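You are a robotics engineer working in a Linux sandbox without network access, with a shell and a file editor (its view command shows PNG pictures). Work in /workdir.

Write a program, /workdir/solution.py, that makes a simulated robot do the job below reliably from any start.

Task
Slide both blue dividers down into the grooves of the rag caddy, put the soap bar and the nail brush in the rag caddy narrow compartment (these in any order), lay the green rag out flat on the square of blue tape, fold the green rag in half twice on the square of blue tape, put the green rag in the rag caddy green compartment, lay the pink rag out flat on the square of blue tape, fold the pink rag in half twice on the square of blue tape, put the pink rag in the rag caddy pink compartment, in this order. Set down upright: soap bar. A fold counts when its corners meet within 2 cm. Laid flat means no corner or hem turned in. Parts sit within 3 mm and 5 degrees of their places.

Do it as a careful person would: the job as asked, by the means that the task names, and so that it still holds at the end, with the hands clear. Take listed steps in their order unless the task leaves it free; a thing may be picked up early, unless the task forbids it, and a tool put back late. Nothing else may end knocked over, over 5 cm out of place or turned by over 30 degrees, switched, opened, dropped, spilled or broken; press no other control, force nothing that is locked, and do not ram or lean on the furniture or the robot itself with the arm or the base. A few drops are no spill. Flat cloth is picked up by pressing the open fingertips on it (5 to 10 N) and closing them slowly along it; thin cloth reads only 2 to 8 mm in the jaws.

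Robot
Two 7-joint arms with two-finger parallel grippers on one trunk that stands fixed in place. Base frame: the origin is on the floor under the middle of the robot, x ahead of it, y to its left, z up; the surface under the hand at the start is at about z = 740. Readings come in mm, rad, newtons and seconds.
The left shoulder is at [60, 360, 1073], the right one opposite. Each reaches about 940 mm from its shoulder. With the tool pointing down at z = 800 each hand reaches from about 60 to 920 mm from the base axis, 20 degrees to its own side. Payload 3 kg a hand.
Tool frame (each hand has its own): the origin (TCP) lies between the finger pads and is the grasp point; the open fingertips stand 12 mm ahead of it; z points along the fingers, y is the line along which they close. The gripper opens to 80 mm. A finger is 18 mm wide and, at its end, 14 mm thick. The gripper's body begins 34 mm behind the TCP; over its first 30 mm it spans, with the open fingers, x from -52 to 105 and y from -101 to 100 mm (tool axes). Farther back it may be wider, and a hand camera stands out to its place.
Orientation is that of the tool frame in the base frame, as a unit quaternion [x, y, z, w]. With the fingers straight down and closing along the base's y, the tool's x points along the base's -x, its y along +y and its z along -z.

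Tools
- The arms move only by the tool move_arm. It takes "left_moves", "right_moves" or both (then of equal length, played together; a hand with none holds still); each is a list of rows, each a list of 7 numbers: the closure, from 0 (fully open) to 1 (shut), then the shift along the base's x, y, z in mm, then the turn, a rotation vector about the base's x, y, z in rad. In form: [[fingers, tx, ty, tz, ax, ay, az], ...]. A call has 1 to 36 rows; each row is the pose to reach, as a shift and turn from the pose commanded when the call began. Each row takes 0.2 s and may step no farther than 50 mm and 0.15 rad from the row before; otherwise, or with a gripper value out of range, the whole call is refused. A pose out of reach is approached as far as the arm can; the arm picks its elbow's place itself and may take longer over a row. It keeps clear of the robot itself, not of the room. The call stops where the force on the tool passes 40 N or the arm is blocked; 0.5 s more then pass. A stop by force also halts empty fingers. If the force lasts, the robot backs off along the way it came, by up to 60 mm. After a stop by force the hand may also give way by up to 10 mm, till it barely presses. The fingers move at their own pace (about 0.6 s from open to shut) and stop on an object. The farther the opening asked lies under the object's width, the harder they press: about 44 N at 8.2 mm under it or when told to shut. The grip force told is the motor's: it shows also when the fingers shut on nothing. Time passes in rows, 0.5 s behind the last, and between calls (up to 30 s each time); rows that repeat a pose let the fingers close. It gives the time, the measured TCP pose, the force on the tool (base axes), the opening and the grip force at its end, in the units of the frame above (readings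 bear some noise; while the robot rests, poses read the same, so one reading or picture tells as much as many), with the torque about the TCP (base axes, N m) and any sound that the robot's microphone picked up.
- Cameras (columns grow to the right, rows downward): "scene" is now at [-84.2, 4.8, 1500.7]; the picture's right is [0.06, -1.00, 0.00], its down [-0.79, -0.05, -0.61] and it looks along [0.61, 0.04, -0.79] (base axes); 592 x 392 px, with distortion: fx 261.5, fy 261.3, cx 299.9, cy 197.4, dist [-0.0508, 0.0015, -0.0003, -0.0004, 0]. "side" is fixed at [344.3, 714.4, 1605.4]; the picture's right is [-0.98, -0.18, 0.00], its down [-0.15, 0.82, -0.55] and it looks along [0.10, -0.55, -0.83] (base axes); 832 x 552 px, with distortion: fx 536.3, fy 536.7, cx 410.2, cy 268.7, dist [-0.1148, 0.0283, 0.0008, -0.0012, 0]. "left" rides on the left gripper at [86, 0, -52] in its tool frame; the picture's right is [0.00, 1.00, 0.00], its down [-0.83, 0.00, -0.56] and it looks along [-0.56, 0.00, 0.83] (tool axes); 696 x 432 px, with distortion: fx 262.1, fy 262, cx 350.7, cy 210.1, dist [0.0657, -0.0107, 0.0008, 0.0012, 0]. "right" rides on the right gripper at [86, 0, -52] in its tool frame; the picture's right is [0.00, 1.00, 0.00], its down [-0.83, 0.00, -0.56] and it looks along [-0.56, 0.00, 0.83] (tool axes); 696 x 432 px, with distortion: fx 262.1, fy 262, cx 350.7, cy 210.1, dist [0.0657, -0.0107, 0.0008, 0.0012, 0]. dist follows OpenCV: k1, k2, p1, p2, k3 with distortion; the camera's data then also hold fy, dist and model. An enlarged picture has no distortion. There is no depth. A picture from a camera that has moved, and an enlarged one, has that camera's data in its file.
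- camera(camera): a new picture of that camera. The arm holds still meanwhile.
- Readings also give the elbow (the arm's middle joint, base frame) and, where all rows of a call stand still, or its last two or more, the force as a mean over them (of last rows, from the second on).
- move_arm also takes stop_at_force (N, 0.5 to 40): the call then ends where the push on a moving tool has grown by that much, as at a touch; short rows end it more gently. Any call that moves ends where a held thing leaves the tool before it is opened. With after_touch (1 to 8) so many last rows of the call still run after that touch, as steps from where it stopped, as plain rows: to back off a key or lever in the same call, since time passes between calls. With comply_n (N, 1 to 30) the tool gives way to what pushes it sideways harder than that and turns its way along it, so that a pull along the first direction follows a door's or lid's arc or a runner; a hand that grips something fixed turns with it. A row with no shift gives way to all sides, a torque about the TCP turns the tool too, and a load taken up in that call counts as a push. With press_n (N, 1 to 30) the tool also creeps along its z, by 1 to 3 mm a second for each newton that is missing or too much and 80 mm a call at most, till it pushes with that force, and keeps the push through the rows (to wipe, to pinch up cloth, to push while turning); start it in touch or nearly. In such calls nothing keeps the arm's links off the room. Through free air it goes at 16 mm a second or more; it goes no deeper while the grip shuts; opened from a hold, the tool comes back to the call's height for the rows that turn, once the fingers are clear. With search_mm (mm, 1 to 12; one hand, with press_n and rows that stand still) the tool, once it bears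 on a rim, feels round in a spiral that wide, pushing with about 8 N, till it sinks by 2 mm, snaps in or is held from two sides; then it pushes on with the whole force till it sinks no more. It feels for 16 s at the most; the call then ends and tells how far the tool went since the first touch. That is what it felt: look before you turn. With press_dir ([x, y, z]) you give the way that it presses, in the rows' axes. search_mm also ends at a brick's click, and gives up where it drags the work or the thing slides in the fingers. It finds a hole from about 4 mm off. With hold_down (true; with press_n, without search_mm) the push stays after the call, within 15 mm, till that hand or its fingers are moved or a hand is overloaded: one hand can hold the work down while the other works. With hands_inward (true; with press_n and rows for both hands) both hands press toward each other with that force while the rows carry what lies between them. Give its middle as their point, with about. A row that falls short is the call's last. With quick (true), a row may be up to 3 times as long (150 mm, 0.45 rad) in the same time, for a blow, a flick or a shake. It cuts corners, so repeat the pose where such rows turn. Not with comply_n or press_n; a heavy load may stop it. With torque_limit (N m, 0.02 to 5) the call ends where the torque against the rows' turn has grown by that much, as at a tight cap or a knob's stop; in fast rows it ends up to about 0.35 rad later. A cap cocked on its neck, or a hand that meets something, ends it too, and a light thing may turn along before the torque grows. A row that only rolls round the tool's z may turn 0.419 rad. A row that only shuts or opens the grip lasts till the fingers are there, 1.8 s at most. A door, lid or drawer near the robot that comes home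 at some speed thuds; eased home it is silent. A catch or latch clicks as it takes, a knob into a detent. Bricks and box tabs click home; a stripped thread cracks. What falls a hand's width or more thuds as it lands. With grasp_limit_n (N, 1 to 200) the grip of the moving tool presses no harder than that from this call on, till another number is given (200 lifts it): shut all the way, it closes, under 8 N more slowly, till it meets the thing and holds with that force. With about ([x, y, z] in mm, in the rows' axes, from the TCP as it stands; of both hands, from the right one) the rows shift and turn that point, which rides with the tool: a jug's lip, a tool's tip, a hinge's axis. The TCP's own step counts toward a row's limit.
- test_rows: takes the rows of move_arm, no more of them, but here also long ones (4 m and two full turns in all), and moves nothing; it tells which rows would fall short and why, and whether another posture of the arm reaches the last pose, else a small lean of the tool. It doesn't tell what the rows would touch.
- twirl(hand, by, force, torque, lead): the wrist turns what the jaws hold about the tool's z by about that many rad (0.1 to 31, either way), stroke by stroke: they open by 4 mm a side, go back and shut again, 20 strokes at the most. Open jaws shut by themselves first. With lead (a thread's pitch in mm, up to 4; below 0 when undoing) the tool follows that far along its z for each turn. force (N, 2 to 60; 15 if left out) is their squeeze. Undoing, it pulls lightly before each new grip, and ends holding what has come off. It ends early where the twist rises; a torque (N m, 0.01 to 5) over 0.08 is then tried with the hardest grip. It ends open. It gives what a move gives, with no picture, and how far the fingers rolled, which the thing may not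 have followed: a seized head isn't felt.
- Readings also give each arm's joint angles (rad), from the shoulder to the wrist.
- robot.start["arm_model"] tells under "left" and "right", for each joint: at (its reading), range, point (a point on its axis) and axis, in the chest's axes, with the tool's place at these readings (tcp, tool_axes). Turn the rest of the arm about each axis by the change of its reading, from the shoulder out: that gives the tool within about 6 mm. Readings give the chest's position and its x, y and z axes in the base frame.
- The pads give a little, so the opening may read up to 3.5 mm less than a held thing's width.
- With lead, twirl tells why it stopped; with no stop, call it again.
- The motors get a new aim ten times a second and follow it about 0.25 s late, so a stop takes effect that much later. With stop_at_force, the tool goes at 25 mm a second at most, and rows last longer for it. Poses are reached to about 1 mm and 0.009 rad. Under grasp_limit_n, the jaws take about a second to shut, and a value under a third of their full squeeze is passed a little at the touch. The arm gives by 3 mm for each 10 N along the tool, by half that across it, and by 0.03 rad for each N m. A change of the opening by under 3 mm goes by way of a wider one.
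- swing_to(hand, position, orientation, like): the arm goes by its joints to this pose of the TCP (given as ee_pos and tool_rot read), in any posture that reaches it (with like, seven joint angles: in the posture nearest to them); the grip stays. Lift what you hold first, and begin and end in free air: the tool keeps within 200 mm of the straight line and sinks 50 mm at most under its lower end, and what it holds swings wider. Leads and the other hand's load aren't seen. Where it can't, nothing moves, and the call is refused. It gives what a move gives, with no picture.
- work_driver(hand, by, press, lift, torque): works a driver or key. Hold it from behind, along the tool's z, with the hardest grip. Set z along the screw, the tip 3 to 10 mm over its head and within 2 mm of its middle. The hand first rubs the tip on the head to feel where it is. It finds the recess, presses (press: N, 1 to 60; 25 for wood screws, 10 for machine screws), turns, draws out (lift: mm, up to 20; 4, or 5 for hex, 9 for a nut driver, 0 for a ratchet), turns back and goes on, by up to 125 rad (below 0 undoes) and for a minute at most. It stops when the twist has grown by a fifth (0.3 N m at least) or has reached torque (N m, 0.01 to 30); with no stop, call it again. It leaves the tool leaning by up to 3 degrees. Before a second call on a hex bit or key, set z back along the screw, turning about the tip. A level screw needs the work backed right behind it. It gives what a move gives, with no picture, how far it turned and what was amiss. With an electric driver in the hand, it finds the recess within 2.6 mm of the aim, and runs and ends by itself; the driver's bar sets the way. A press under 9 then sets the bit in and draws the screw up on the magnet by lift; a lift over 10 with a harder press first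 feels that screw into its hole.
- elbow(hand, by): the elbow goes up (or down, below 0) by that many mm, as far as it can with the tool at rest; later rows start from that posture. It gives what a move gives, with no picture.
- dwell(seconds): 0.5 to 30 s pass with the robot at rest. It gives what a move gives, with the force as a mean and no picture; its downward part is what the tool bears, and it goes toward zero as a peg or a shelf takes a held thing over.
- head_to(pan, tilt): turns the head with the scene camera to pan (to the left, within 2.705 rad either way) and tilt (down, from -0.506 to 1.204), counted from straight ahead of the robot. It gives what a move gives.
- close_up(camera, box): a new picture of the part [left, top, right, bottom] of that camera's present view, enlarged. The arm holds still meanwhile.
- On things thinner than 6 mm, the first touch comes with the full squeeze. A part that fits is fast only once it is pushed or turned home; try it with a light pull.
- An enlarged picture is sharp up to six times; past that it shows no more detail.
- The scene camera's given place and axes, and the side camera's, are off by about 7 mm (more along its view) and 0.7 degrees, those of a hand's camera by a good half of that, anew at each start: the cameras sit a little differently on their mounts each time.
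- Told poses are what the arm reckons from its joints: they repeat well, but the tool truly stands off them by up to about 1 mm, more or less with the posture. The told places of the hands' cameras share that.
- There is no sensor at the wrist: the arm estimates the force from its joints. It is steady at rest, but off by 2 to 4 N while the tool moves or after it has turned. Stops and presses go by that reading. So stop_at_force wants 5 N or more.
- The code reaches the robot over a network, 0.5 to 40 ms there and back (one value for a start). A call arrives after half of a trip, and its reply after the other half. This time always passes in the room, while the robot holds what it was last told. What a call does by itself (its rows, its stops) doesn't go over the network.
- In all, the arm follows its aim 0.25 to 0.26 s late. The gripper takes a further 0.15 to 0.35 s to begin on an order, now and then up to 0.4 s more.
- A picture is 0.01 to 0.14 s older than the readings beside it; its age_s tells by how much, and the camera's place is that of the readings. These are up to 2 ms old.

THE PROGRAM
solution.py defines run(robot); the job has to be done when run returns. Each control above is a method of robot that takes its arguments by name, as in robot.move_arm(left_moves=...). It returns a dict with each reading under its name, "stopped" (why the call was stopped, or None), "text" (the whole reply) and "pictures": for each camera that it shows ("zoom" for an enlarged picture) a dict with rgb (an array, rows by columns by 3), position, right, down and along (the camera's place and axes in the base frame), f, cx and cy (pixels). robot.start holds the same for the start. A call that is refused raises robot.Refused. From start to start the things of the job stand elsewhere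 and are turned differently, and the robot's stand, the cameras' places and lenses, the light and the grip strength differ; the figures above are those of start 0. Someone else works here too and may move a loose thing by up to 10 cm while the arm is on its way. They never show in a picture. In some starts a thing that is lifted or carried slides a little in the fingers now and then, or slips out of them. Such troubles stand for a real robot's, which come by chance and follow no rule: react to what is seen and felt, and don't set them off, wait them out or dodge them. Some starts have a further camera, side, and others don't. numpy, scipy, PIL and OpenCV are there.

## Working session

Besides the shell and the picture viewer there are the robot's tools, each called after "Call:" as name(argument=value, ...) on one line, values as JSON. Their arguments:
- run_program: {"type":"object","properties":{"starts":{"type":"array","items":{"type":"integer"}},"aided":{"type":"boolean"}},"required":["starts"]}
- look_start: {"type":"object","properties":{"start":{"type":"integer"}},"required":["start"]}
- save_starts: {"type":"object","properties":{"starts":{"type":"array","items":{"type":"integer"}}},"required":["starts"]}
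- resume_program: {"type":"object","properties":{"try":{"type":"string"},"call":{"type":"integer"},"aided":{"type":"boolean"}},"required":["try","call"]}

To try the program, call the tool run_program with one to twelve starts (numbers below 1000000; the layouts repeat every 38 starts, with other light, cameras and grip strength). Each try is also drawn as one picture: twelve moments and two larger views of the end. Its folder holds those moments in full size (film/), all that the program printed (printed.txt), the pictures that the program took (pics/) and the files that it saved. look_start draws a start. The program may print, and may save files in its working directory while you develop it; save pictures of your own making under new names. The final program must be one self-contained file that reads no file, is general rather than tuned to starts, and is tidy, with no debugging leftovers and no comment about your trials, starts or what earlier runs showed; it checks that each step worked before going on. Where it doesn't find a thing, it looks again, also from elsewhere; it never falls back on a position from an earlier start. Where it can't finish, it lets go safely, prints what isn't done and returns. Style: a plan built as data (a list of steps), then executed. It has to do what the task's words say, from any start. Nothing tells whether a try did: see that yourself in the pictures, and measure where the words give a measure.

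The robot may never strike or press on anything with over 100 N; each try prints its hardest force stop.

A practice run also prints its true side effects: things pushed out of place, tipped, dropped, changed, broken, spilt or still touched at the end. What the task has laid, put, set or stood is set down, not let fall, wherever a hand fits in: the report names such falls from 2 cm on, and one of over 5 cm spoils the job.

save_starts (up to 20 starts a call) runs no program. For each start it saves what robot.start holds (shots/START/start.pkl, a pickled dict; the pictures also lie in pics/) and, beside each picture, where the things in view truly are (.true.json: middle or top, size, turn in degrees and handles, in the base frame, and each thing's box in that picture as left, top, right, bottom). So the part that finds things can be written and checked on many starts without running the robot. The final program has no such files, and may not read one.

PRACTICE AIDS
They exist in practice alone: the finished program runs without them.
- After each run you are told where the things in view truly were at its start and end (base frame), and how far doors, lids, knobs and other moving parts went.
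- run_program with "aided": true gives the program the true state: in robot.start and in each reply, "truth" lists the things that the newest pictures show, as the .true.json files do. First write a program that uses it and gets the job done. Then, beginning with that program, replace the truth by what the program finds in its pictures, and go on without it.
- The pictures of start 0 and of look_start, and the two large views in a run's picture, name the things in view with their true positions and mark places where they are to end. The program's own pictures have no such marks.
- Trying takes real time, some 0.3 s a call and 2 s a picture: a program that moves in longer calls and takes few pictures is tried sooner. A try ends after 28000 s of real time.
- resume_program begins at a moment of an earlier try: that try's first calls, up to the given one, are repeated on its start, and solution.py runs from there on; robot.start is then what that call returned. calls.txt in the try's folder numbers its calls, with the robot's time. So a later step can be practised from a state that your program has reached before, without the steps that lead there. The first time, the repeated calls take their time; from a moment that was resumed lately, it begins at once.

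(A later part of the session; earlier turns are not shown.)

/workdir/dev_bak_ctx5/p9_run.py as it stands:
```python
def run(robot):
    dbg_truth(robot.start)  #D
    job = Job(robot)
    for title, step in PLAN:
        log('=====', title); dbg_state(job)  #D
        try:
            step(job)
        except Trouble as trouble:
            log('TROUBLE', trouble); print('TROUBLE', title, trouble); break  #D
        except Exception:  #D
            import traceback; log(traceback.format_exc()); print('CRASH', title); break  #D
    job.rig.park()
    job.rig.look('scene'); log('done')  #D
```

```bash
cd /workdir/dev; cat p5_slide.py
```

```text
# ---------------------------------------------------------------- what is known of the table


class Part:
    """A box-shaped part. The jaws close along its own y at the own place grip, from an opening of gap."""

    def __init__(self, name, half, colour, stand, grip, gap):
        self.name, self.half, self.colour, self.stand, self.grip, self.gap = name, half, colour, stand, grip, gap
        self.last_seen = None

    def standing(self, pose, own, yaw=0.0):
        """Its frame when it stands at an own place of the caddy or the board, end for end if that suits the wrist."""
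        xy = to_world(pose, vec(*own))
        return frame_of(np.r_[xy, easy_yaw("left", xy, pose[2] + yaw)], TABLE + FLOOR + self.half[2])


class Loose:
    """The caddy or the board, with the parts that stand on it and show above the height lip.

    A handle is (own place, own heading of the hand, height, open gap, width). The load gives each part's own box."""

    def __init__(self, name, half, bare_model, layers, lip, handles):
        self.name, self.half, self.bare_model, self.layers = name, half, bare_model, layers
        self.lip, self.handles = lip, handles
        self.load = {}
        self.pose = None
        self.home = None

    def add(self, part, own, crosswise=False):
        self.load[part] = (part.half[[1, 0, 2]] if crosswise else part.half, at(own, FLOOR + part.half[2]))

    def footprint(self, pose=None):
        return to_world(self.pose if pose is None else pose, rectangle(*self.half))

    def spot(self, own):
        return to_world(self.pose, vec(*own))

    def model(self, eye):
        model = [(unhidden(marks, eye, self.load.values()), accept) for marks, accept in self.bare_model(eye)]
        for part, (half, centre) in self.load.items():
            if part.half is not BRUSH:
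                others = [box for other, box in self.load.items() if other is not part]
                marks = unhidden(box_marks(half - 0.4, eye, 3.5, centre), eye, others)
                model.append((marks[marks[:, 0, 2] > self.lip], step_from(part.colour)))
        return model


class Job:
    def __init__(self, robot):
        self.rig = Rig(robot)
        self.square = None
        self.caddy = Loose("rag caddy", CADDY_OUTER, caddy_model, CADDY_LAYERS, RIM + 2,
                           [((x, y), QUARTER, RIM + 1, 26, 7) for y in (20, -110) for x in (-86.5, 86.5)])
        self.board = Loose("divider board", PLATE[:2], board_model, FULL_BOARD_LAYERS, POST_TOP,
                           [((x, 0), 0.0, POST_TOP + 2, 80, 66) for x in POSTS])
        self.dividers = [Part("divider", DIVIDER, "blue", rack, vec(-16, 0, 10), 26.0) for rack in RACKS]
        self.soap = Part("soap bar", SOAP, "yellow", SOAP_STAND, vec(0, 0, 8), 80.0)
        self.brush = Part("nail brush", BRUSH, "bristly", BRUSH_STAND, vec(0, 0, 8), 80.0)
        for part in self.dividers + [self.soap, self.brush]:
            self.board.add(part, part.stand)
        self.rags = {}
        self.chance = np.random.default_rng(0)

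    def bench(self):
        """Opposite corners of the part of the table that is searched and used."""
        return self.square[:2] + (-205, -490), self.square[:2] + (545, 830)

    def station(self):
        """Where on the square a rag is laid: off its middle, away from the right shoulder and the other rag."""
        return self.square[:2] + (np.clip(450 - self.square[0], 0, 22), 14)

    def work_area(self):
        """The part of the table that the rags and the hands sweep while a rag is flattened and folded."""
        low, high = self.square[:2] + (-200, -190), vec(725, self.square[1] + 245)
        return rectangle(*(high - low) / 2, (low + high) / 2)


def find_square(job):
    """Finds the tape, and learns from it how the cameras sit."""
    rig = job.rig
    for pan in (None, 0.0, 0.3, -0.3):
        if pan is not None:
            rig.park()
            rig.call("head_to", pan=pan, tilt=0.9)
            rig.look("scene")
        score, rough = match_pose(rig.wide["scene"], TAPE_LAYERS, np.radians(np.arange(-44, 46, 2)),
                                  vec(100, -600), vec(1000, 600), 4.0)
        if score < 0.25:
            continue
        views = []
        for ahead, aside, above, yaw in ((-110, 150, 280, 0.3), (0, 170, 260, 1.57), (130, 170, 220, 2.6)):
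            rig.move({h: [Aim((max(rough[0] + ahead, 430), rough[1] + SIGN[h] * aside, TABLE + above),
                              yaw=-SIGN[h] * yaw, gap=80)] for h in HANDS}, rest=1)
            views += [rig.look(hand) for hand in HANDS]
        rig.park()
        views.append(rig.overview(rough[:2] - 200, rough[:2] + 200))
        job.square = calibrate(rig, views, tape_model, rough, (34.0, 10.0, 3.0))
        if job.square is not None:
            return
    raise Trouble("the square of tape is not in sight")


def survey(job, *things):
    """Finds things anywhere on the table with the scene camera, turning the head if need be."""
    rig = job.rig
    rig.park()
    low, high = job.bench()
    for pan in (None, 0.45, -0.25, 0.06):
        if pan is not None:
            rig.call("head_to", pan=pan, tilt=0.9)
            rig.look("scene")
        wide = rig.overview(low + (60, 100), high - (60, 150))
        lost = []
        for thing in things:
            score, pose = match_pose(wide, thing.layers, np.radians(np.arange(0, 360, 4)), low, high)
            if thing.layers is BARE_BOARD_LAYERS:
                pose[2] = thing.pose[2] + wrap(pose[2] - thing.pose[2], math.pi)
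            close = rig.overview(pose[:2] - 200, pose[:2] + 200)
            fit = fit_model([close], thing.model, frame_of(pose), ON_TABLE, (22, 8, 4))
            dbg_pose(f'survey score {score:.2f} doubt {fit.doubt:.2f}', thing.name, pose_of(fit.frame), pose)  #D
            if score > 0.45:
                thing.pose = pose_of(fit.frame) if fit.doubt < 3 else pose
            else:
                lost.append(thing)
        things = lost
        if not things:
            return
    raise Trouble(f"the {things[0].name} is not in sight")


def recheck(job, thing, view):
    """Takes a thing's pose from a hand's picture. False if it is not about where it was."""
    fit = fit_model([view], thing.model, frame_of(thing.pose), ON_TABLE, (14, 5, 2))
    dbg_pose(f'recheck doubt {fit.doubt:.2f}', thing.name, pose_of(fit.frame))  #D
    if fit.doubt > 2.5:
        return False
    thing.pose = pose_of(fit.frame)
    return True


def inspect(job, thing, hand):
    """Looks down on a thing from across its length. False if it is not about where it was."""
    xy = within_reach(hand, thing.pose)
    across = thing.pose[2] + (QUARTER if thing is job.board else 0.0)
    yaws = [easy_yaw(hand, xy, across + k * math.pi, 2 * math.pi) for k in (0, 1)]
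    yaw = max(yaws, key=lambda a: heading(a) @ (thing.pose[:2] - xy) + 15 * wrist_room(hand, xy, a)
              - 1000 * (wrist_room(hand, xy, a) < 0.3))
    job.rig.travel(hand, within_reach(hand, xy - 15 * heading(yaw)), TABLE + 170, yaw, gap=80)
    return recheck(job, thing, job.rig.look(hand))


def locate(job, thing, hand):
    for _ in range(3):
        if inspect(job, thing, hand):
            return
        survey(job, thing)
    raise Trouble(f"the {thing.name} cannot be made out")


# ---------------------------------------------------------------- sliding the caddy and the board


def poses_between(start, goal, step):
    count = math.ceil((norm(goal[:2] - start[:2]) + 200 * abs(goal[2] - start[2])) / step)
    return np.linspace(start, goal, max(count, 1) + 1)


def obstacles(job, thing):
    other = job.board if thing is job.caddy else job.caddy
    return [other.footprint()] + list(job.rags.values())


def find_hold(job, thing, start, goal, far):
    """A hand, a handle and the hand's first yaw with which the thing slides straight from start to goal."""
    poses = poses_between(start, goal, 25.0)
    others = obstacles(job, thing)
    for other in others:
        least = min(10.0, *(clearance(thing.footprint(p), other) - 1 for p in (start, goal)))
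        if any(clearance(thing.footprint(p), other) < least for p in poses):
            return None
    holds = []
    for hand, (rank, handle) in itertools.product(HANDS, enumerate(thing.handles)):
        own, across, _, gap, _ = handle
        spots = [to_world(p, vec(*own)) for p in poses]
        if not all(reaches(hand, xy, 315, far) for xy in spots):
            continue
        fingers = to_world(vec(*own, across), rectangle(12, gap / 2 + 16))
        if any(clearance(to_world(p, fingers), others[0]) < 0 for p in poses):
            continue
        yaw = easy_yaw(hand, (spots[0] + spots[-1]) / 2, (start[2] + goal[2]) / 2 + across) - (goal[2] - start[2]) / 2
        if all(wrist_room(hand, xy, yaw + p[2] - start[2]) > 0.3 for xy, p in zip(spots, poses)):
            holds.append((max(reach_of(hand, xy) for xy in spots) + 40 * rank, hand, handle, yaw))
    return min(holds, key=lambda hold: hold[0])[1:] if holds else None


def plan_slide(job, thing, near, suits):
    """The first leg of a way, of one or two legs, to the pose nearest to near that suits."""
    far = 850.0 if thing.layers is FULL_BOARD_LAYERS else STRETCHED
    low, high = job.bench()

    def poses_round(centre, step, turns):
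        shifts = np.arange(-420, 421, step)
        offsets = np.array(list(itertools.product(shifts, shifts, turns)))
        cost = np.hypot(offsets[:, 0], offsets[:, 1]) + 160 * np.abs(offsets[:, 2])
        for pose in centre + offsets[np.argsort(cost)]:
            if any(reaches(hand, to_world(pose, vec(*handle[0])), 315, STRETCHED)
                   for hand in HANDS for handle in thing.handles):
                yield pose

    def is_free(pose):
        corners = thing.footprint(pose)
        room = 3.0 if thing.home is not None and norm(pose[:2] - thing.home[:2]) < 35 else 18.0
        return (corners > low).all() and (corners < high).all() and all(
            clearance(corners, other) > room for other in obstacles(job, thing))

    centre = np.r_[near[:2], thing.pose[2] + wrap(near[2] - thing.pose[2])]
    fine = (centre + vec(x, y, 0) for x, y in sorted(itertools.product(range(-28, 29, 7), repeat=2), key=norm))
    poses = itertools.chain(fine, poses_round(centre, 20, np.arange(-6, 7) * 0.26))
    goals = list(itertools.islice((pose for pose in poses if suits(pose) and is_free(pose)), 150))
    for goal in goals:
        hold = find_hold(job, thing, thing.pose, goal, far)
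        if hold:
            return goal, hold
    for via in itertools.islice(filter(is_free, poses_round(thing.pose, 60, np.arange(-2, 3) * 0.5)), 150):
        hold = find_hold(job, thing, thing.pose, via, far)
        if hold and any(find_hold(job, thing, via, goal, STRETCHED) for goal in goals[::12]):
            return via, hold
    return None


def slide(job, thing, goal, hold):
    """Takes the thing by a handle and slides it along the table, unless it has been moved meanwhile."""
    rig = job.rig
    hand, (own, _, level, gap, width), yaw = hold
    planned = thing.pose
    rig.park(OTHER[hand])
    locate(job, thing, hand)
    if norm(thing.footprint() - thing.footprint(planned)) > 40:
        return
    yaw += wrap(thing.pose[2] - planned[2])
    grip = thing.spot(own)
    leaning = lean(hand, grip, yaw) if reach_of(hand, grip) > STRETCHED else {"pitch": 0.0, "roll": 0.0}
    z = TABLE + level + 12 * abs(leaning["roll"])
    above = at(grip, z) - 55 * attitude(yaw, **leaning)[:, 2]
    rig.travel(hand, above, above[2], yaw, **leaning, gap=gap)
    blocked = rig.go(hand, Aim(at(grip, z), pace=12), stop_at_force=12)
    if not blocked:
        rig.go(hand, Aim(gap=0))
        say(rig, 'slide grip', hand)  #D
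    if not blocked and abs(rig.width(hand) - width) < 5 + width / 6:
        start = thing.pose
        if thing.home is None:
            thing.home = start
        goal = np.r_[goal[:2], start[2] + wrap(goal[2] - start[2])]
        rig.go(hand, *[Aim(at(to_world(p, vec(*own)), z + 0.3), yaw + p[2] - start[2])
                       for p in poses_between(start, goal, 9.0)[1:]], stop_at_force=25)
        say(rig, 'slid', hand)  #D
        angle = start[2] + rig.state(hand)[3] - yaw
        thing.pose = np.r_[rig.place(hand)[:2] - to_world(vec(0, 0, angle), vec(*own)), angle]
    rig.go(hand, Aim(gap=gap))
    rig.go(hand, Aim(rig.place(hand) - 60 * rig.tool(hand)[:3, 2], pace=25))
    locate(job, thing, hand)


def shift(job, thing, near, suits):
    """Slides a thing till its pose suits; suits takes a pose and the margin to keep."""
    for _ in range(6):
        if suits(thing.pose, 0.0):
            return
        leg = plan_slide(job, thing, near(), lambda pose: suits(pose, 8.0))
        log('plan', thing.name, thing.pose, leg)  #D
        if leg is None:
            break
        slide(job, thing, *leg)
    if not suits(thing.pose, 0.0):
        raise Trouble(f"the {thing.name} could not be slid where it is needed")


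def place_caddy(job):
    """Puts the caddy beside the work area with all its compartments in the left hand's reach."""
    spots = np.array([(x, y) for x in (-55, 55) for y in (MATS["green"], MATS["pink"], NARROW)])

    def suits(pose, margin):
        return clearance(job.caddy.footprint(pose), job.work_area()) >= margin and all(
            reaches("left", xy, NEAREST - 10 + margin, FARTHEST - margin) for xy in to_world(pose, spots))

    shift(job, job.caddy, lambda: job.caddy.pose, suits)


def fetch_board(job):
    """Brings all that stands on the board into the left hand's reach."""
    spots = np.array([part.stand for part in job.board.load]).reshape(-1, 2)

    def suits(pose, margin):
        return clearance(job.board.footprint(pose), job.caddy.footprint()) >= 22 + margin and all(
            reaches("left", xy, NEAREST + margin, FARTHEST - margin) for xy in to_world(pose, spots))

    shift(job, job.board, lambda: job.board.pose, suits)


def clear_board(job):
    """Slides the empty board out of the work area, as near to where it belongs as may be."""
    board = job.board
    board.layers = BARE_BOARD_LAYERS
    shift(job, board, lambda: board.pose if board.home is None else board.home,
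          lambda pose, margin: clearance(board.footprint(pose), job.work_area()) >= margin)


def put_back(job):
    """Returns the board and the caddy to where they stood."""
    moved = [thing for thing in (job.board, job.caddy) if thing.home is not None]
    survey(job, job.board, job.caddy)
    for attempt, thing in enumerate(moved + moved):
        def suits(pose, margin):
            return norm(pose[:2] - thing.home[:2]) <= 38 - margin and abs(wrap(pose[2] - thing.home[2])) < 0.3

        try:
            shift(job, thing, lambda: thing.home, suits)
        except Trouble:
            if attempt >= len(moved):
                raise
```

```bash
cd /workdir/dev; cat p6_parts.py
```

```text
# ---------------------------------------------------------------- the dividers, the soap and the brush


class Hold:
    """A part in a hand; within is the part's frame as seen from the tool."""

    def __init__(self, rig, hand, part, within):
        self.rig, self.hand, self.part, self.within = rig, hand, part, within
        self.width = rig.width(hand)

    def placed(self):
        return self.rig.tool(self.hand) @ self.within

    def aim(self, goal, above=0.0, **options):
        return self.rig.aim_at(self.hand, frame((0, 0, above)) @ goal @ np.linalg.inv(self.within), **options)

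    def go(self, *aims, **options):
        """Moves the hand and makes sure that it still holds the part. Returns why it stopped, or None."""
        stopped = self.rig.go(self.hand, *aims, **options)
        self.part.last_seen = self.placed()[:2, 3]
        if self.rig.width(self.hand) < self.width - 3:
            raise Dropped
        return stopped

    def lift(self, z=TABLE + 112):
        here = self.rig.place(self.hand)[2]
        self.go(height(here + 18, pace=9), height(max(z, here + 18), pace=30))

    def release(self, room):
        rig, hand = self.rig, self.hand
        rig.go(hand, Aim(gap=min(self.width + room, 80)))
        back = rig.tool(hand)[:3, 2]
        rig.go(hand, Aim(rig.place(hand) - 45 * back, pace=20), Aim(rig.place(hand) - 95 * back), rest=1)


def seize(rig, hand, part, placed, tool, gap):
    """Brings the open hand to the tool frame and closes it on the part. Gives the hold, or None if it misses."""
    within, way = np.linalg.inv(tool) @ placed, tool[:3, 2]
    x, y, z, yaw, pitch, roll, _ = rig.aim_at(hand, frame(tool[:3, 3] - 55 * way, tool[:3, :3])).values
    rig.travel(hand, vec(x, y), z, yaw, pitch, roll, gap)
    rig.go(hand, Aim(tool[:3, 3], yaw, pitch, roll, pace=10), stop_at_force=10)
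    short = (tool[:3, 3] - rig.place(hand)) @ way
    if short < 7:
        rig.go(hand, Aim(gap=0))
        say(rig, f'seize {part.name} short {short:.1f}', hand)  #D
        if abs(rig.width(hand) + 1 - 2 * np.abs(within[1, :3]) @ part.half) < 4:
            return Hold(rig, hand, part, frame((0, 0, short)) @ within)
        rig.go(hand, Aim(gap=gap))
    log('   missed', round(short, 1))  #D
    rig.go(hand, Aim((x, y, z), pace=25), height(max(z, TRAVEL)))
    return None


def learn_caddy(job):
    """Measures the caddy from both sides, which also shows how the left camera sits."""
    rig, caddy = job.rig, job.caddy
    rig.park("right")
    for _ in range(3):
        locate(job, caddy, "left")
        views = []
        for groove, turned in ((GROOVES[0], False), (GROOVES[0], True), (MATS["pink"] + 40, True), (GROOVES[1], False)):
            xy = caddy.spot((0, groove))
            yaw = easy_yaw("left", xy, caddy.pose[2])
            if turned:
                yaw = max(yaw + vec(-math.pi, -2.4, math.pi, 2.4), key=lambda a: min(wrist_room("left", xy, a), 0.3))
            rig.go("left", Aim(at(xy, TABLE + 120), yaw, 0, 0, 80), rest=1)
            views.append(rig.look("left"))
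        pose = calibrate(rig, views, caddy_model, caddy.pose, (5.0, 2.0))
        if pose is not None:
            caddy.pose = pose
            dbg_pose('learnt', caddy.name, pose)  #D
            return
    raise Trouble("the caddy cannot be measured")


def take_part(job, part):
    """Takes a part from its place on the board or, if it is not there, from wherever it lies."""
    rig, board = job.rig, job.board
    for _ in range(2 if part in board.load else 0):
        locate(job, board, "left")
        if not reaches("left", board.spot(part.stand), NEAREST - 20, STRETCHED):
            fetch_board(job)
        placed = part.standing(board.pose, part.stand)
        part.last_seen = placed[:2, 3]
        dbg_box('on board', part.name, placed)  #D
        hold = seize(rig, "left", part, placed, placed @ frame(part.grip, DOWN), part.gap)
        if hold:
            del board.load[part]
            dbg_drop(job, hold)  #D
            return hold
    board.load.pop(part, None)
    return recover(job, part)


def look_past(job, hold):
    """Looks past the held part at the caddy, and follows the caddy if it has been moved. Returns the view."""
    rig = job.rig
    view = rig.look("left")
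    if not recheck(job, job.caddy, view):
        own = np.linalg.inv(frame_of(job.caddy.pose)) @ hold.placed()
        survey(job, job.caddy)
        for above in (60, 0):
            hold.go(hold.aim(frame_of(job.caddy.pose) @ own, above), rest=1)
        view = rig.look("left")
        recheck(job, job.caddy, view)
    return view


def see_in_jaws(hold, view):
    """Measures how a divider now sits in the jaws."""
    tool, model = hold.rig.tool("left"), box_model(DIVIDER - (0, 0.15, 0.5), "blue")
    fits = [fit_model([view], model, tool @ frame((0, 0, 0), turn([0, tilt, 0])) @ hold.within, IN_JAWS, (12, 5, 2, 1))
            for tilt in (0, -0.2, 0.2)]
    fit = max(fits, key=lambda fit: fit.support * (fit.doubt < 12))
    if fit.doubt < 12:
        hold.within = np.linalg.inv(tool) @ fit.frame
    dbg_box(f'in jaws doubt {fit.doubt:.2f} {[round(f.support) for f in fits]} {hold.within[:3, 3]} {np.degrees(rotvec_of(DOWN @ hold.within[:3, :3]))}', 'divider', fit.frame)  #D


def thread_divider(hold, goal):
    """Dips one end into its groove and swings the other one in, each with a sweep across the rim to find it."""
    corner = DIVIDER * (-1, 0, -1)

    def aim(along, across, depth, tilt, twist, rows):
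        pivot = frame(corner + (along, across, RIM - FLOOR - depth), turn([0, -tilt, twist]))
        return hold.aim(goal @ pivot @ frame(-corner), rows=rows)

    for _ in range(2):
        hold.go(aim(0.5, 0, -2.5, 0.06, 0, 2), rest=1)
    hold.go(aim(0.5, 0, 4, 0.06, 0, 3), aim(0.5, 1.8, 4, 0.06, 0, 2), aim(0.5, -1.8, 4, 0.06, 0, 4),
            aim(0.5, 0, 4, 0.06, 0, 2), aim(-1.8, 0, 6, 0.06, 0, 3), aim(-1.8, 0, 7, 0.016, 0, 4),
            aim(-1.8, 0, 7, 0.016, 0.02, 3), aim(-1.8, 0, 7, 0.016, -0.02, 6), aim(-1.3, 0, 7, 0.008, 0, 3))


def insert_divider(job, hold, groove):
    """Lowers the held divider into its grooves. False if it keeps bearing on the rim."""
    rig, part = job.rig, hold.part
    hold.lift()
    for _ in range(4):
        for above in (72, 46):
            hold.go(hold.aim(part.standing(job.caddy.pose, (0, groove)) @ frame((6, 0, 0)), above, pace=40), rest=1)
            see_in_jaws(hold, look_past(job, hold))
        goal = part.standing(job.caddy.pose, (0, groove))
        thread_divider(hold, goal)
        here = rig.place("left")[2]
        if not hold.go(height(here - 8, pace=1.5), stop_at_force=7):
            hold.go(height(here - RIM + FLOOR + 5, pace=4), stop_at_force=12)
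        say(rig, f'inserted short {hold.placed()[2, 3] - goal[2, 3]:.1f}', 'left')  #D
        if hold.placed()[2, 3] - goal[2, 3] < 8:
            return True
        hold.go(height(here + 35, pace=8))
    return False


def divider_misfit(job, part, groove):
    """How far the divider's higher end stands above its seat; None if it is not in the grooves."""
    rig, caddy = job.rig, job.caddy

    def top_edges(eye):
        marks = box_marks(part.half, eye, 3.0)
        return [(marks[marks[:, 0, 2] > part.half[2] - 1], step_from("blue"))]

    for _ in range(3):
        aside = caddy.spot((0, groove - 70))
        rig.travel("left", aside, TABLE + 135, easy_yaw("left", aside, caddy.pose[2]), gap=80)
        view = rig.look("left")
        if recheck(job, caddy, view):
            fit = fit_model([view], top_edges, part.standing(caddy.pose, (0, groove)), (2, 4), (14, 4, 2))
            dbg_box(f'seated doubt {fit.doubt:.2f}', part.name, fit.frame)  #D
            misfit = carried(fit.frame, DIVIDER * [[-1, 0, -1], [1, 0, -1]])[:, 2].max() - TABLE - FLOOR
            return misfit if fit.doubt < 3 and misfit < 28 else None
        locate(job, caddy, "left")
    return None


def press_divider(job, groove):
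    rig = job.rig
    for x in (0, -50, 50):
        xy = job.caddy.spot((x, groove))
        rig.travel("left", xy, TABLE + 95, easy_yaw("left", xy, job.caddy.pose[2] + QUARTER), gap=0)
        rig.go("left", height(TOUCH + FLOOR + 2 * DIVIDER[2] - 3, pace=4), stop_at_force=12)
        rig.go("left", height(TABLE + 95))


def seat_divider(job, hold, groove):
    """Slides the held divider down to its seat. False if it does not get there."""
    if not insert_divider(job, hold, groove):
        return False
    hold.release(20)
    for _ in range(3):
        misfit = divider_misfit(job, hold.part, groove)
        log('misfit', misfit)  #D
        if misfit is None:
            break
        if misfit < 1.8:
            job.caddy.add(hold.part, (0, groove))
            return True
        press_divider(job, groove)
    return False


def lower_into_narrow(job, hold, x):
    """Stands the held part in the narrow compartment and lets go. False if it keeps bearing on the rim."""
    hold.lift()
    for miss in (0, 0, 5, -5):
        hold.go(hold.aim(hold.part.standing(job.caddy.pose, (x, NARROW), QUARTER), 62, pace=40), rest=1)
        look_past(job, hold)
        goal = hold.part.standing(job.caddy.pose, (x, NARROW + miss), QUARTER)
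        hold.go(hold.aim(goal, 58))
        hold.go(hold.aim(goal, -1.0, pace=4), stop_at_force=7)
        say(job.rig, f'set short {hold.placed()[2, 3] - goal[2, 3]:.1f}', 'left')  #D
        if hold.placed()[2, 3] - goal[2, 3] < 14:
            hold.release(6)
            return True
    return False


def stand_brush(job, hold, x):
    """Sets the brush in the narrow compartment and pushes it to the end, which leaves room for the soap."""
    if not lower_into_narrow(job, hold, x):
        return False
    rig, caddy = job.rig, job.caddy
    behind, rest = BRUSH[1] + 14, 2 - CADDY_INNER[0] + BRUSH[1]
    start, end = caddy.spot((x + behind + 12, NARROW)), caddy.spot((rest + behind, NARROW))
    rig.travel("left", start, TABLE + 75, easy_yaw("left", start, caddy.pose[2] + QUARTER), gap=0)
    if not rig.go("left", height(TABLE + 32, pace=10), stop_at_force=8):
        rig.go("left", Aim(at(end, TABLE + 32), pace=4), stop_at_force=8)
        rig.go("left", Aim(at((rig.place("left")[:2] * 3 + start) / 4, TABLE + 34)))
    rig.go("left", height(TABLE + 75, pace=20), height(TABLE + 125), rest=1)
    caddy.add(hold.part, (rest, NARROW), crosswise=True)
    return True


def print_on(view, placed):
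    """The share of dark print on the soap's top face, if the view shows that face as yellow."""
    if unit(view.place - placed[:3, 3]) @ placed[:3, 2] < 0.35:
        return 0.0
    face = carried(placed, lattice(np.arange(-7, 7.1, 0.7), np.arange(-19, 19.1, 0.7), SOAP[2:]))
    tint = view.tint(view.sample(view.project(face)[None]))
    if has_colour(tint, "yellow").mean() < 0.6:
        return 0.0
    return float(np.mean(tint[..., 2] < np.percentile(tint[..., 2], 90) - 0.2))


def stand_soap(job, hold, x):
    """Sets the soap in the narrow compartment. False unless it then stands there with its label up."""
    if not lower_into_narrow(job, hold, x):
        return False
    rig, caddy = job.rig, job.caddy
    xy = caddy.spot((x, NARROW))
    yaw = easy_yaw("left", xy, caddy.pose[2] + QUARTER)
    rig.travel("left", xy + 70 * heading(yaw), TABLE + 120, yaw, 0.2, gap=80)
    view = rig.look("left")
    shares = [print_on(view, hold.part.standing(caddy.pose, (x, NARROW + dy), QUARTER)) for dy in (-5, 0, 5)]
    log('label', np.round(shares, 2).tolist(), _G['truth'].get('soap bar')); keep([view], 'label')  #D
    if max(shares) < 0.12:
        return False
    caddy.add(hold.part, (x, NARROW), crosswise=True)
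    return True


def install(job, part, place_it, where):
    """Takes a part and places it, again and again if it slips or does not go in."""
    for _ in range(6):
        try:
            if place_it(job, take_part(job, part), where):
                return
        except Dropped:
            log('DROPPED', part.name)  #D
        empty_hands(job)
    raise Trouble(f"the {part.name} is not in its place")
```

```bash
cd /workdir/dev; cat p6_recover.py plan_rigid.py plan_cloth.py p9_run.py
```

```text
# ---------------------------------------------------------------- a part that has slipped or is out of its place

Solid = collections.namedtuple("Solid", "frame half colour")
Grip = collections.namedtuple("Grip", "tool gap pitch")


def solids(job):
    """All that is known to be on the table, as boxes."""
    caddy, board, square = frame_of(job.caddy.pose), frame_of(job.board.pose), frame_of(job.square)
    boxes = [(caddy, (0, 0, 0), (*CADDY_OUTER, FLOOR - 3), None), (board, (0, 0, 0), (*PLATE[:2], FLOOR - 3), "dark"),
             (caddy, (0, GROOVES[0], 0), (83, 7, FLOOR - 3), "bristly"), (caddy, (0, 170, 0), (83, 27, FLOOR - 3), "bristly")]
    for side in (-1, 1):
        boxes += [(caddy, (86.5 * side, 0, RIM / 2), (3.5, 200, RIM / 2), "bristly"),
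                  (caddy, (0, 196.5 * side, RIM / 2), (90, 3.5, RIM / 2), "bristly"),
                  (square, (166 * side, 0, -3), (9, 190, 0.1), "blue"), (square, (0, 166 * side, -3), (190, 9, 0.1), "blue")]
        boxes += [(board, (x, y * side, POST_TOP / 2), (10, 3.5, POST_TOP / 2), "dark") for x in POSTS for y in (15, 29.5)]
    for placed, thing in ((caddy, job.caddy), (board, job.board)):
        boxes += [(placed, centre, half, part.colour) for part, (half, centre) in thing.load.items()]
    return [Solid(placed @ frame(centre), vec(*half), colour) for placed, centre, half, colour in boxes]


def evidence(job, part, view):
    """A half-size picture: 1 where the part's colour shows unexplained, 0 where the part may be hidden, else below 0."""
    tint = view.tint(cv2.GaussianBlur(view.rgb, (0, 0), 0.9)[::2, ::2])
    rays = view.rays(np.moveaxis(np.indices(tint.shape[:2])[::-1] * 2.0, 0, -1))
    alike, hiding, dark = np.zeros((3, *tint.shape[:2]), bool)
    for solid in solids(job):
        eye = carried(np.linalg.inv(solid.frame), view.place)
        covers = np.isfinite(meets_box(eye, rays @ solid.frame[:3, :3], solid.half + 4))
        alike |= covers & (solid.colour == part.colour)
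        hiding |= covers & (solid.half[2] > FLOOR)
        dark |= covers & (solid.colour == "dark")
    shown = has_colour(tint, part.colour)
    if part.half is BRUSH and dark.any():
        shown &= ~dark | (tint[..., 2] > np.percentile(tint[dark, 2], 30) + 0.4)
    return cv2.GaussianBlur(np.where(shown, 1.0 * ~alike, -0.6 * ~hiding), (0, 0), 1.2)


def evidence_at(view, picture, points):
    pixels = view.project(points)
    cells = np.clip(np.rint(pixels / 2).astype(int), 0, np.array(picture.shape[::-1]) - 1)
    return picture[cells[..., 1], cells[..., 0]] * view.inside(pixels)


def likeliest_spot(sights, centre, span):
    """Where most of the part's colour shows, with a slight bias toward the centre."""
    steps = np.arange(-span, span + 1, 4.0)
    points = lattice(centre[0] + steps, centre[1] + steps, (TABLE + 15,))
    shown = sum(evidence_at(view, picture, points).clip(0) for view, picture in sights)
    shown = ndimage.gaussian_filter(shown.reshape(len(steps), -1), 5).ravel()
    return points[np.argmax(shown / (1 + np.linalg.norm(points[:, :2] - centre, axis=1) / 300))]


def fit_outline(sights, half, spot, chance):
    """The frame near the spot at which a box covers most evidence, and the mean evidence within its outlines."""
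    steps = [h * ((2 * np.arange(n) + 1) / n - 1) for h, n in zip(half, np.clip(np.rint(half / 4), 1, 14).astype(int))]
    faces = [(k, side, lattice(*steps[:k], (side * half[k],), *steps[k + 1:])) for k in range(3) for side in (-1, 1)]
    own = np.concatenate([points for _, _, points in faces])
    areas = np.concatenate([np.tile(side * np.eye(3)[k] * 4 * half.prod() / half[k] / len(points), (len(points), 1))
                            for k, side, points in faces])

    def covered(centres, axes):
        points, normals = centres[:, None] + own @ axes.transpose(0, 2, 1), areas @ axes.transpose(0, 2, 1)
        total, area = -300 * len(sights) * np.maximum(TABLE - points[..., 2].min(axis=1), 0), 0
        for view, picture in sights:
            ways = view.place - points
            weights = np.maximum(np.sum(normals * ways, axis=2), 0) / np.linalg.norm(ways, axis=2)
            total, area = total + np.sum(weights * evidence_at(view, picture, points), axis=1), area + weights.sum(axis=1)
        return total, total / area

    best = (-np.inf, 0.0, None)
    for lying, yaw in itertools.product((0, 1, 2), np.arange(0, math.pi, math.pi / 5)):
        centre, axes = at(spot, TABLE + 3 + half[lying]), turn([0, 0, yaw]) @ np.roll(np.eye(3), lying - 2, axis=1)
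        for scatter in np.geomspace(14, 0.5, 22):
            tries = chance.normal(size=(40, 6)) * (chance.random((40, 6)) < 0.5) * scatter
            tries[0] = 0
            centres, turned = centre + tries[:, :3], axes @ turn(tries[:, 3:] / (np.sum(half) - half + 5))
            totals, means = covered(centres, turned)
            k = np.argmax(totals)
            centre, axes = centres[k], turned[k]
        best = max(best, (totals[k], means[k], frame(centre, axes)), key=lambda found: found[0])
    return best[2], best[1]


def find_part(job, part):
    """Looks for a part round where it was last and then all over the table. Gives its frame, or None."""
    rig = job.rig
    survey(job, job.caddy, job.board)
    wide = rig.overview(*job.bench())
    spots = [part.last_seen] + [likeliest_spot([(wide, evidence(job, part, wide))], part.last_seen, span) for span in (180, 420)]
    while spots:
        xy = within_reach("left", spots.pop(0))
        views = []
        for yaw in middle_yaw("left", xy) + vec(2.2, 0.75, -0.75, -2.2):
            rig.travel("left", xy - 15 * heading(yaw), TABLE + 145, yaw, gap=80)
            views.append(rig.look("left"))
        sights = [(view, evidence(job, part, view)) for view in views]
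        placed, strength = fit_outline(sights, part.half, likeliest_spot(sights, xy, 130), job.chance)
        dbg_found(part, placed, strength, sights)  #D
        if strength > 0.3 and (norm(within_reach("left", placed[:2, 3]) - xy) < 70 or not spots):
            part.last_seen = placed[:2, 3]
            sides = sorted((placed, placed @ frame((0, 0, 0), DOWN)), key=lambda side: side[2, 2])
            if part.half is not SOAP:
                return sides[1]
            shares = [np.sort([print_on(view, side) for view in views])[-1] for side in sides]
            log('   print', np.round(shares, 2).tolist())  #D
            return sides[int(shares[1] > max(shares[0], 0.12))]
        if strength > 0.3:
            spots[0] = placed[:2, 3]
    return None


def hand_points(gap):
    """Points on a gripper's fingers and on the front of its body, in the tool frame."""
    finger = lattice((-9, -3, 3, 9), (0, 0.35, 0.7, 1), (12, 6, 0, -8, -16, -26))
    finger[:, 1] = gap / 2 + finger[:, 1] * (14 + (TIP - finger[:, 2]) / 5)
    body = lattice(np.linspace(-36, 36, 7), np.linspace(-100, 100, 17), (-34,))
    return np.r_[finger, finger * (1, -1, 1), body, lattice(np.linspace(45, 105, 5), (-15, 0, 15), (-36,))]


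def room_round(points, boxes):
    gaps = [(np.abs(carried(np.linalg.inv(box.frame), points)) - box.half).max(axis=1).min() for box in boxes]
    return min(points[:, 2].min() - TABLE + 3, *gaps)


def best_grip(job, hand, part, placed, ways, alongs, pitches=(0.0,), suits=lambda tool, pitch: True):
    """The roomiest grip, or None. A way is the own axis along which the jaws close and that along which they come.

    The hand leans by one of the pitches and is set off toward its camera by one of the alongs, the earlier the better."""
    boxes, grips = solids(job), []
    for (closing, coming), flip, along, pitch in itertools.product(ways, (-1, 1), alongs, pitches):
        y, z = flip * placed[:3, closing], -math.copysign(1, placed[2, coming]) * placed[:3, coming]
        square = np.column_stack([np.cross(y, z), y, z])
        axes = square @ turn([0, pitch, 0])
        yaw, leaning, roll = angles_of(axes)
        if z[2] > -0.62 or abs(along) > part.half[3 - closing - coming] - 8 or not -0.8 < leaning < 0.95:
            continue
        reach = TIP * math.cos(pitch) + 9 * abs(math.sin(pitch))
        for depth, spare in itertools.product((min(2 * part.half[coming] - 0.5, 24), 14), (22, 10)):
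            tool = frame(placed[:3, 3] + square @ (along, 0, depth - reach - part.half[coming]), axes)
            xy, gap = tool[:2, 3], min(2 * part.half[closing] + spare, 80)
            if (wrist_room(hand, xy, easy_yaw(hand, xy, yaw, 2 * math.pi)) > 0.35 and suits(tool, pitch)
                    and reaches(hand, xy - 200 * axes[:2, 2], 300, STRETCHED)):
                room = room_round(carried(tool, hand_points(gap)), boxes)
                merit = (min(room, 2.5) + spare / 10 + depth / 10 - 4 * abs(roll) - abs(leaning) - 0.4 * alongs.index(along)
                         - 0.1 * abs(wrap(yaw - middle_yaw(hand, xy))))
                if room > 0.8:
                    grips.append((merit, Grip(tool, gap, pitch)))
    return max(grips, key=lambda grip: grip[0])[1] if grips else None


def open_spot(job):
    """A pose on the bare table at which both hands can get at a part."""
    others = [job.caddy.footprint(), job.board.footprint(), *job.rags.values()]

    def merit(pose):
        room = min(clearance(to_world(pose, rectangle(125, 110)), other) for other in others)
        strain = sum(max(abs(reach_of(hand, pose) - best) - 80, 0) for hand, best in zip(HANDS, (560, 600)))
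        return min(room, 30) - 0.4 * strain

    spots = lattice(np.arange(job.square[0] - 80, 720, 20), np.arange(-240, 260, 20))
    return max((np.r_[xy, bearing(xy - SHOULDER["left"]) - QUARTER] for xy in spots), key=merit)


def set_aside(job, hand, pitch=0.0):
    """Lowers what the hand holds to the bare table, with the hand at the pitch, and lets go. Gives the place."""
    rig, spot = job.rig, open_spot(job)
    rig.go(hand, height(rig.place(hand)[2] + 18, pace=9))
    rig.travel(hand, spot, TABLE + 110, easy_yaw(hand, spot, spot[2]), pitch, pace=35)
    rig.go(hand, height(TOUCH, pace=5), stop_at_force=6)
    rig.go(hand, Aim(gap=min(rig.width(hand) + 22, 80)))
    rig.go(hand, Aim(rig.place(hand) - 70 * rig.tool(hand)[:3, 2], pace=20), height(TRAVEL, pitch=0))
    return spot[:2]


def empty_hands(job):
    """Sets down any part that a hand still holds."""
    rig = job.rig
    for hand in HANDS:
        if rig.gap[hand] < 1 and rig.width(hand) > 3:
            if rig.gap[OTHER[hand]] < 1:
                rig.go(OTHER[hand], Aim(gap=80))
            rig.park(OTHER[hand])
            spot = set_aside(job, hand)
            for part in job.dividers + [job.soap, job.brush]:
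                part.last_seen = spot
    rig.move({hand: [Aim(gap=30), height(max(rig.place(hand)[2], TRAVEL), pace=25)] for hand in HANDS})


def hand_across(job, taken):
    """The right hand tilts a divider that it holds flat by its end, and the left one takes it by its edge."""
    rig, part = job.rig, taken.part
    taken.lift(TABLE + 170)
    taken.go(Aim((610, 0, TABLE + 230), math.pi, -0.45, 0, pace=30), Aim(roll=-0.9), rest=2)
    sides = [taken.placed() @ frame((0, 0, 0), np.diag([x, x * z, z])) for x in (-1, 1) for z in (-1, 1)]
    placed = max(sides, key=lambda side: side[0, 0] + side[2, 2])
    hold = seize(rig, "left", part, placed, placed @ frame((-32, 0, 10), DOWN), 50)
    if hold is None:
        raise Dropped
    taken.release(24)
    rig.park("right")
    hold.go(Aim(pitch=0, roll=0))
    return hold


def nudge(job, placed):
    """Drags a part that no grip fits round toward where there is more room."""
    rig, xy = job.rig, placed[:2, 3]
    goals = [job.caddy.spot((0, y)) for y in MATS.values()]
    if not in_box(to_own(job.caddy.pose, xy), *CADDY_INNER):
        goals = [open_spot(job)[:2]]
    way = unit(min(goals, key=lambda goal: norm(goal - xy)) - xy)
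    rig.travel("left", xy, TABLE + 100, easy_yaw("left", xy, bearing(way)), gap=0)
    rig.go("left", height(TOUCH, pace=5), stop_at_force=6)
    rig.go("left", Aim(at(xy + 35 * way, rig.place("left")[2] - 1.5), pace=5), stop_at_force=15)
    rig.go("left", height(TRAVEL, pace=25))


def feel_in_narrow(job, part):
    """Tries for a part in the narrow compartment, where wood hides it from the cameras."""
    x = np.clip(to_own(job.caddy.pose, part.last_seen)[0], -28, 28)
    for spot in sorted(np.arange(-28, 29, 7), key=lambda other: abs(other - x))[:5]:
        placed = part.standing(job.caddy.pose, (spot, NARROW), QUARTER)
        hold = seize(job.rig, "left", part, placed, placed @ frame(part.grip, DOWN), part.gap)
        if hold:
            return hold
    raise Trouble(f"the {part.name} is not in sight")


def recover(job, part):
    """Finds a part wherever it lies and turns it till the left hand holds it upright."""
    rig, flat = job.rig, part.half is DIVIDER
    every_way = list(itertools.permutations(range(3), 2))
    for attempt in range(9):
        placed = find_part(job, part)
        if placed is None:
            if flat or job.brush in job.caddy.load:
                raise Trouble(f"the {part.name} is not in sight")
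            return feel_in_narrow(job, part)
        hand, upright = "left", placed[2, 2] > (0.72 if flat else 0.9)
        if upright:
            grip = best_grip(job, hand, part, placed, [(1, 2)], (16, 0, 32, -16, 45) if flat else (0,))
        elif flat:
            hand = "right"
            grip = best_grip(job, hand, part, placed, [(2, 1)], (68,), (-0.45,))
        else:
            hinge = unit(np.cross(placed[:3, 2], (0, 0, 1))) if placed[2, 2] > -0.8 else placed[:3, 1]
            grip = best_grip(job, hand, part, placed, every_way[:4], (0,), (-0.45, 0.85),
                             lambda tool, pitch: tool[:3, 1] @ hinge * np.sign(pitch) < -0.8)
        plain = grip is None or attempt % 3 == 2
        if plain:
            hand = "left"
            grip = best_grip(job, hand, part, placed, [way for way in every_way if part.half[way[0]] < 35],
                             (0, 8, -8, 30, -30, 60, -60), (0.0, 0.35, -0.35))
        log('RECOVER', part.name, hand, 'upright', upright, 'plain', plain, grip and (np.round(angles_of(grip.tool[:3, :3]), 2).tolist(), grip.gap))  #D
        rig.park(OTHER[hand])
        hold = grip and seize(rig, hand, part, placed, grip.tool, grip.gap)
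        if hold is None:
            if plain:
                nudge(job, placed)
        elif plain or not (upright or flat):
            hold.lift()
            part.last_seen = set_aside(job, hand, grip.pitch if plain else 0.4 - grip.pitch)
        elif upright:
            if hold.within[0, 0] > 0:
                hold.within = hold.within @ frame((0, 0, 0), turn([0, 0, math.pi]))
            return hold
        else:
            return hand_across(job, hold)
    raise Trouble(f"the {part.name} cannot be taken up again")


def probe_watch(job):
    rig = job.rig
    rig.park()
    for holder in HANDS:
        free = OTHER[holder]
        rig.go(holder, Aim(hang_spot(holder), middle_yaw(holder, hang_spot(holder)), gentle=True))
        a, b = rig.state(free), watching(holder, HANG_Z - 320).after(rig.state(free))
        for share in (0.25, 0.5, 0.75, 1.0):
            s = a + share * (b - a)
            stopped = rig.go(free, Aim(s[:3], *s[3:6]), rest=1)
            log('probe', free, share, rig.place(free), 'elbow', rig.reading[free + '_elbow'], rig.reading[free + '_joint angles'], stopped)
            if stopped: break
        rig.park()


def both_rags(job):
    for colour in MATS:
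        see_rag(job, colour)


PLAN = [
    ("find the square of tape", find_square),
    ("find the caddy and the board", lambda job: survey(job, job.caddy, job.board)),
    ("find the rags", both_rags),
    ("slide the caddy clear of the square", place_caddy),
    ("bring the board within reach", fetch_board),
    ("measure the caddy", learn_caddy),
    ("first divider", lambda job: install(job, job.dividers[0], seat_divider, GROOVES[0])),
    ("second divider", lambda job: install(job, job.dividers[1], seat_divider, GROOVES[1])),
    ("brush", lambda job: install(job, job.brush, stand_brush, -22.0)),
    ("soap", lambda job: install(job, job.soap, stand_soap, 33.0)),
    ("slide the board clear of the square", clear_board),
    ("put the board and the caddy back", put_back),
    ("probe", probe_watch),
]
_G['drops'] = True


def quick_clear(job):
    survey(job, job.caddy, job.board)
    for colour in MATS: see_rag(job, colour)
    place_caddy(job)
    board = job.board
    shift(job, board, lambda: board.pose, lambda pose, margin: clearance(board.footprint(pose), job.work_area()) >= margin)


def one_rag(job, colour):
    for _ in range(2):
        try:
            corners = lay_flat(job, colour); dbg_state(job); log('FLAT')
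            stow(job, colour, fold(job, colour, corners))
            return
        except Dropped:
            log('DROPPED in fold'); set_down_cloth(job)


PLAN = [("square", find_square), ("clear", quick_clear), ("green", lambda job: one_rag(job, 'green')), ("pink", lambda job: one_rag(job, 'pink'))]
_G['tries'] = 12
def run(robot):
    dbg_truth(robot.start)  #D
    job = Job(robot)
    _G['job'] = job  #D
    for title, step in PLAN:
        log('=====', title); dbg_state(job)  #D
        try:
            step(job)
        except Trouble as trouble:
            log('TROUBLE', trouble); print('TROUBLE', title, trouble); break  #D
        except Exception:  #D
            import traceback; log(traceback.format_exc()); print('CRASH', title); break  #D
    job.rig.park()
    job.rig.look('scene'); log('done')  #D
```

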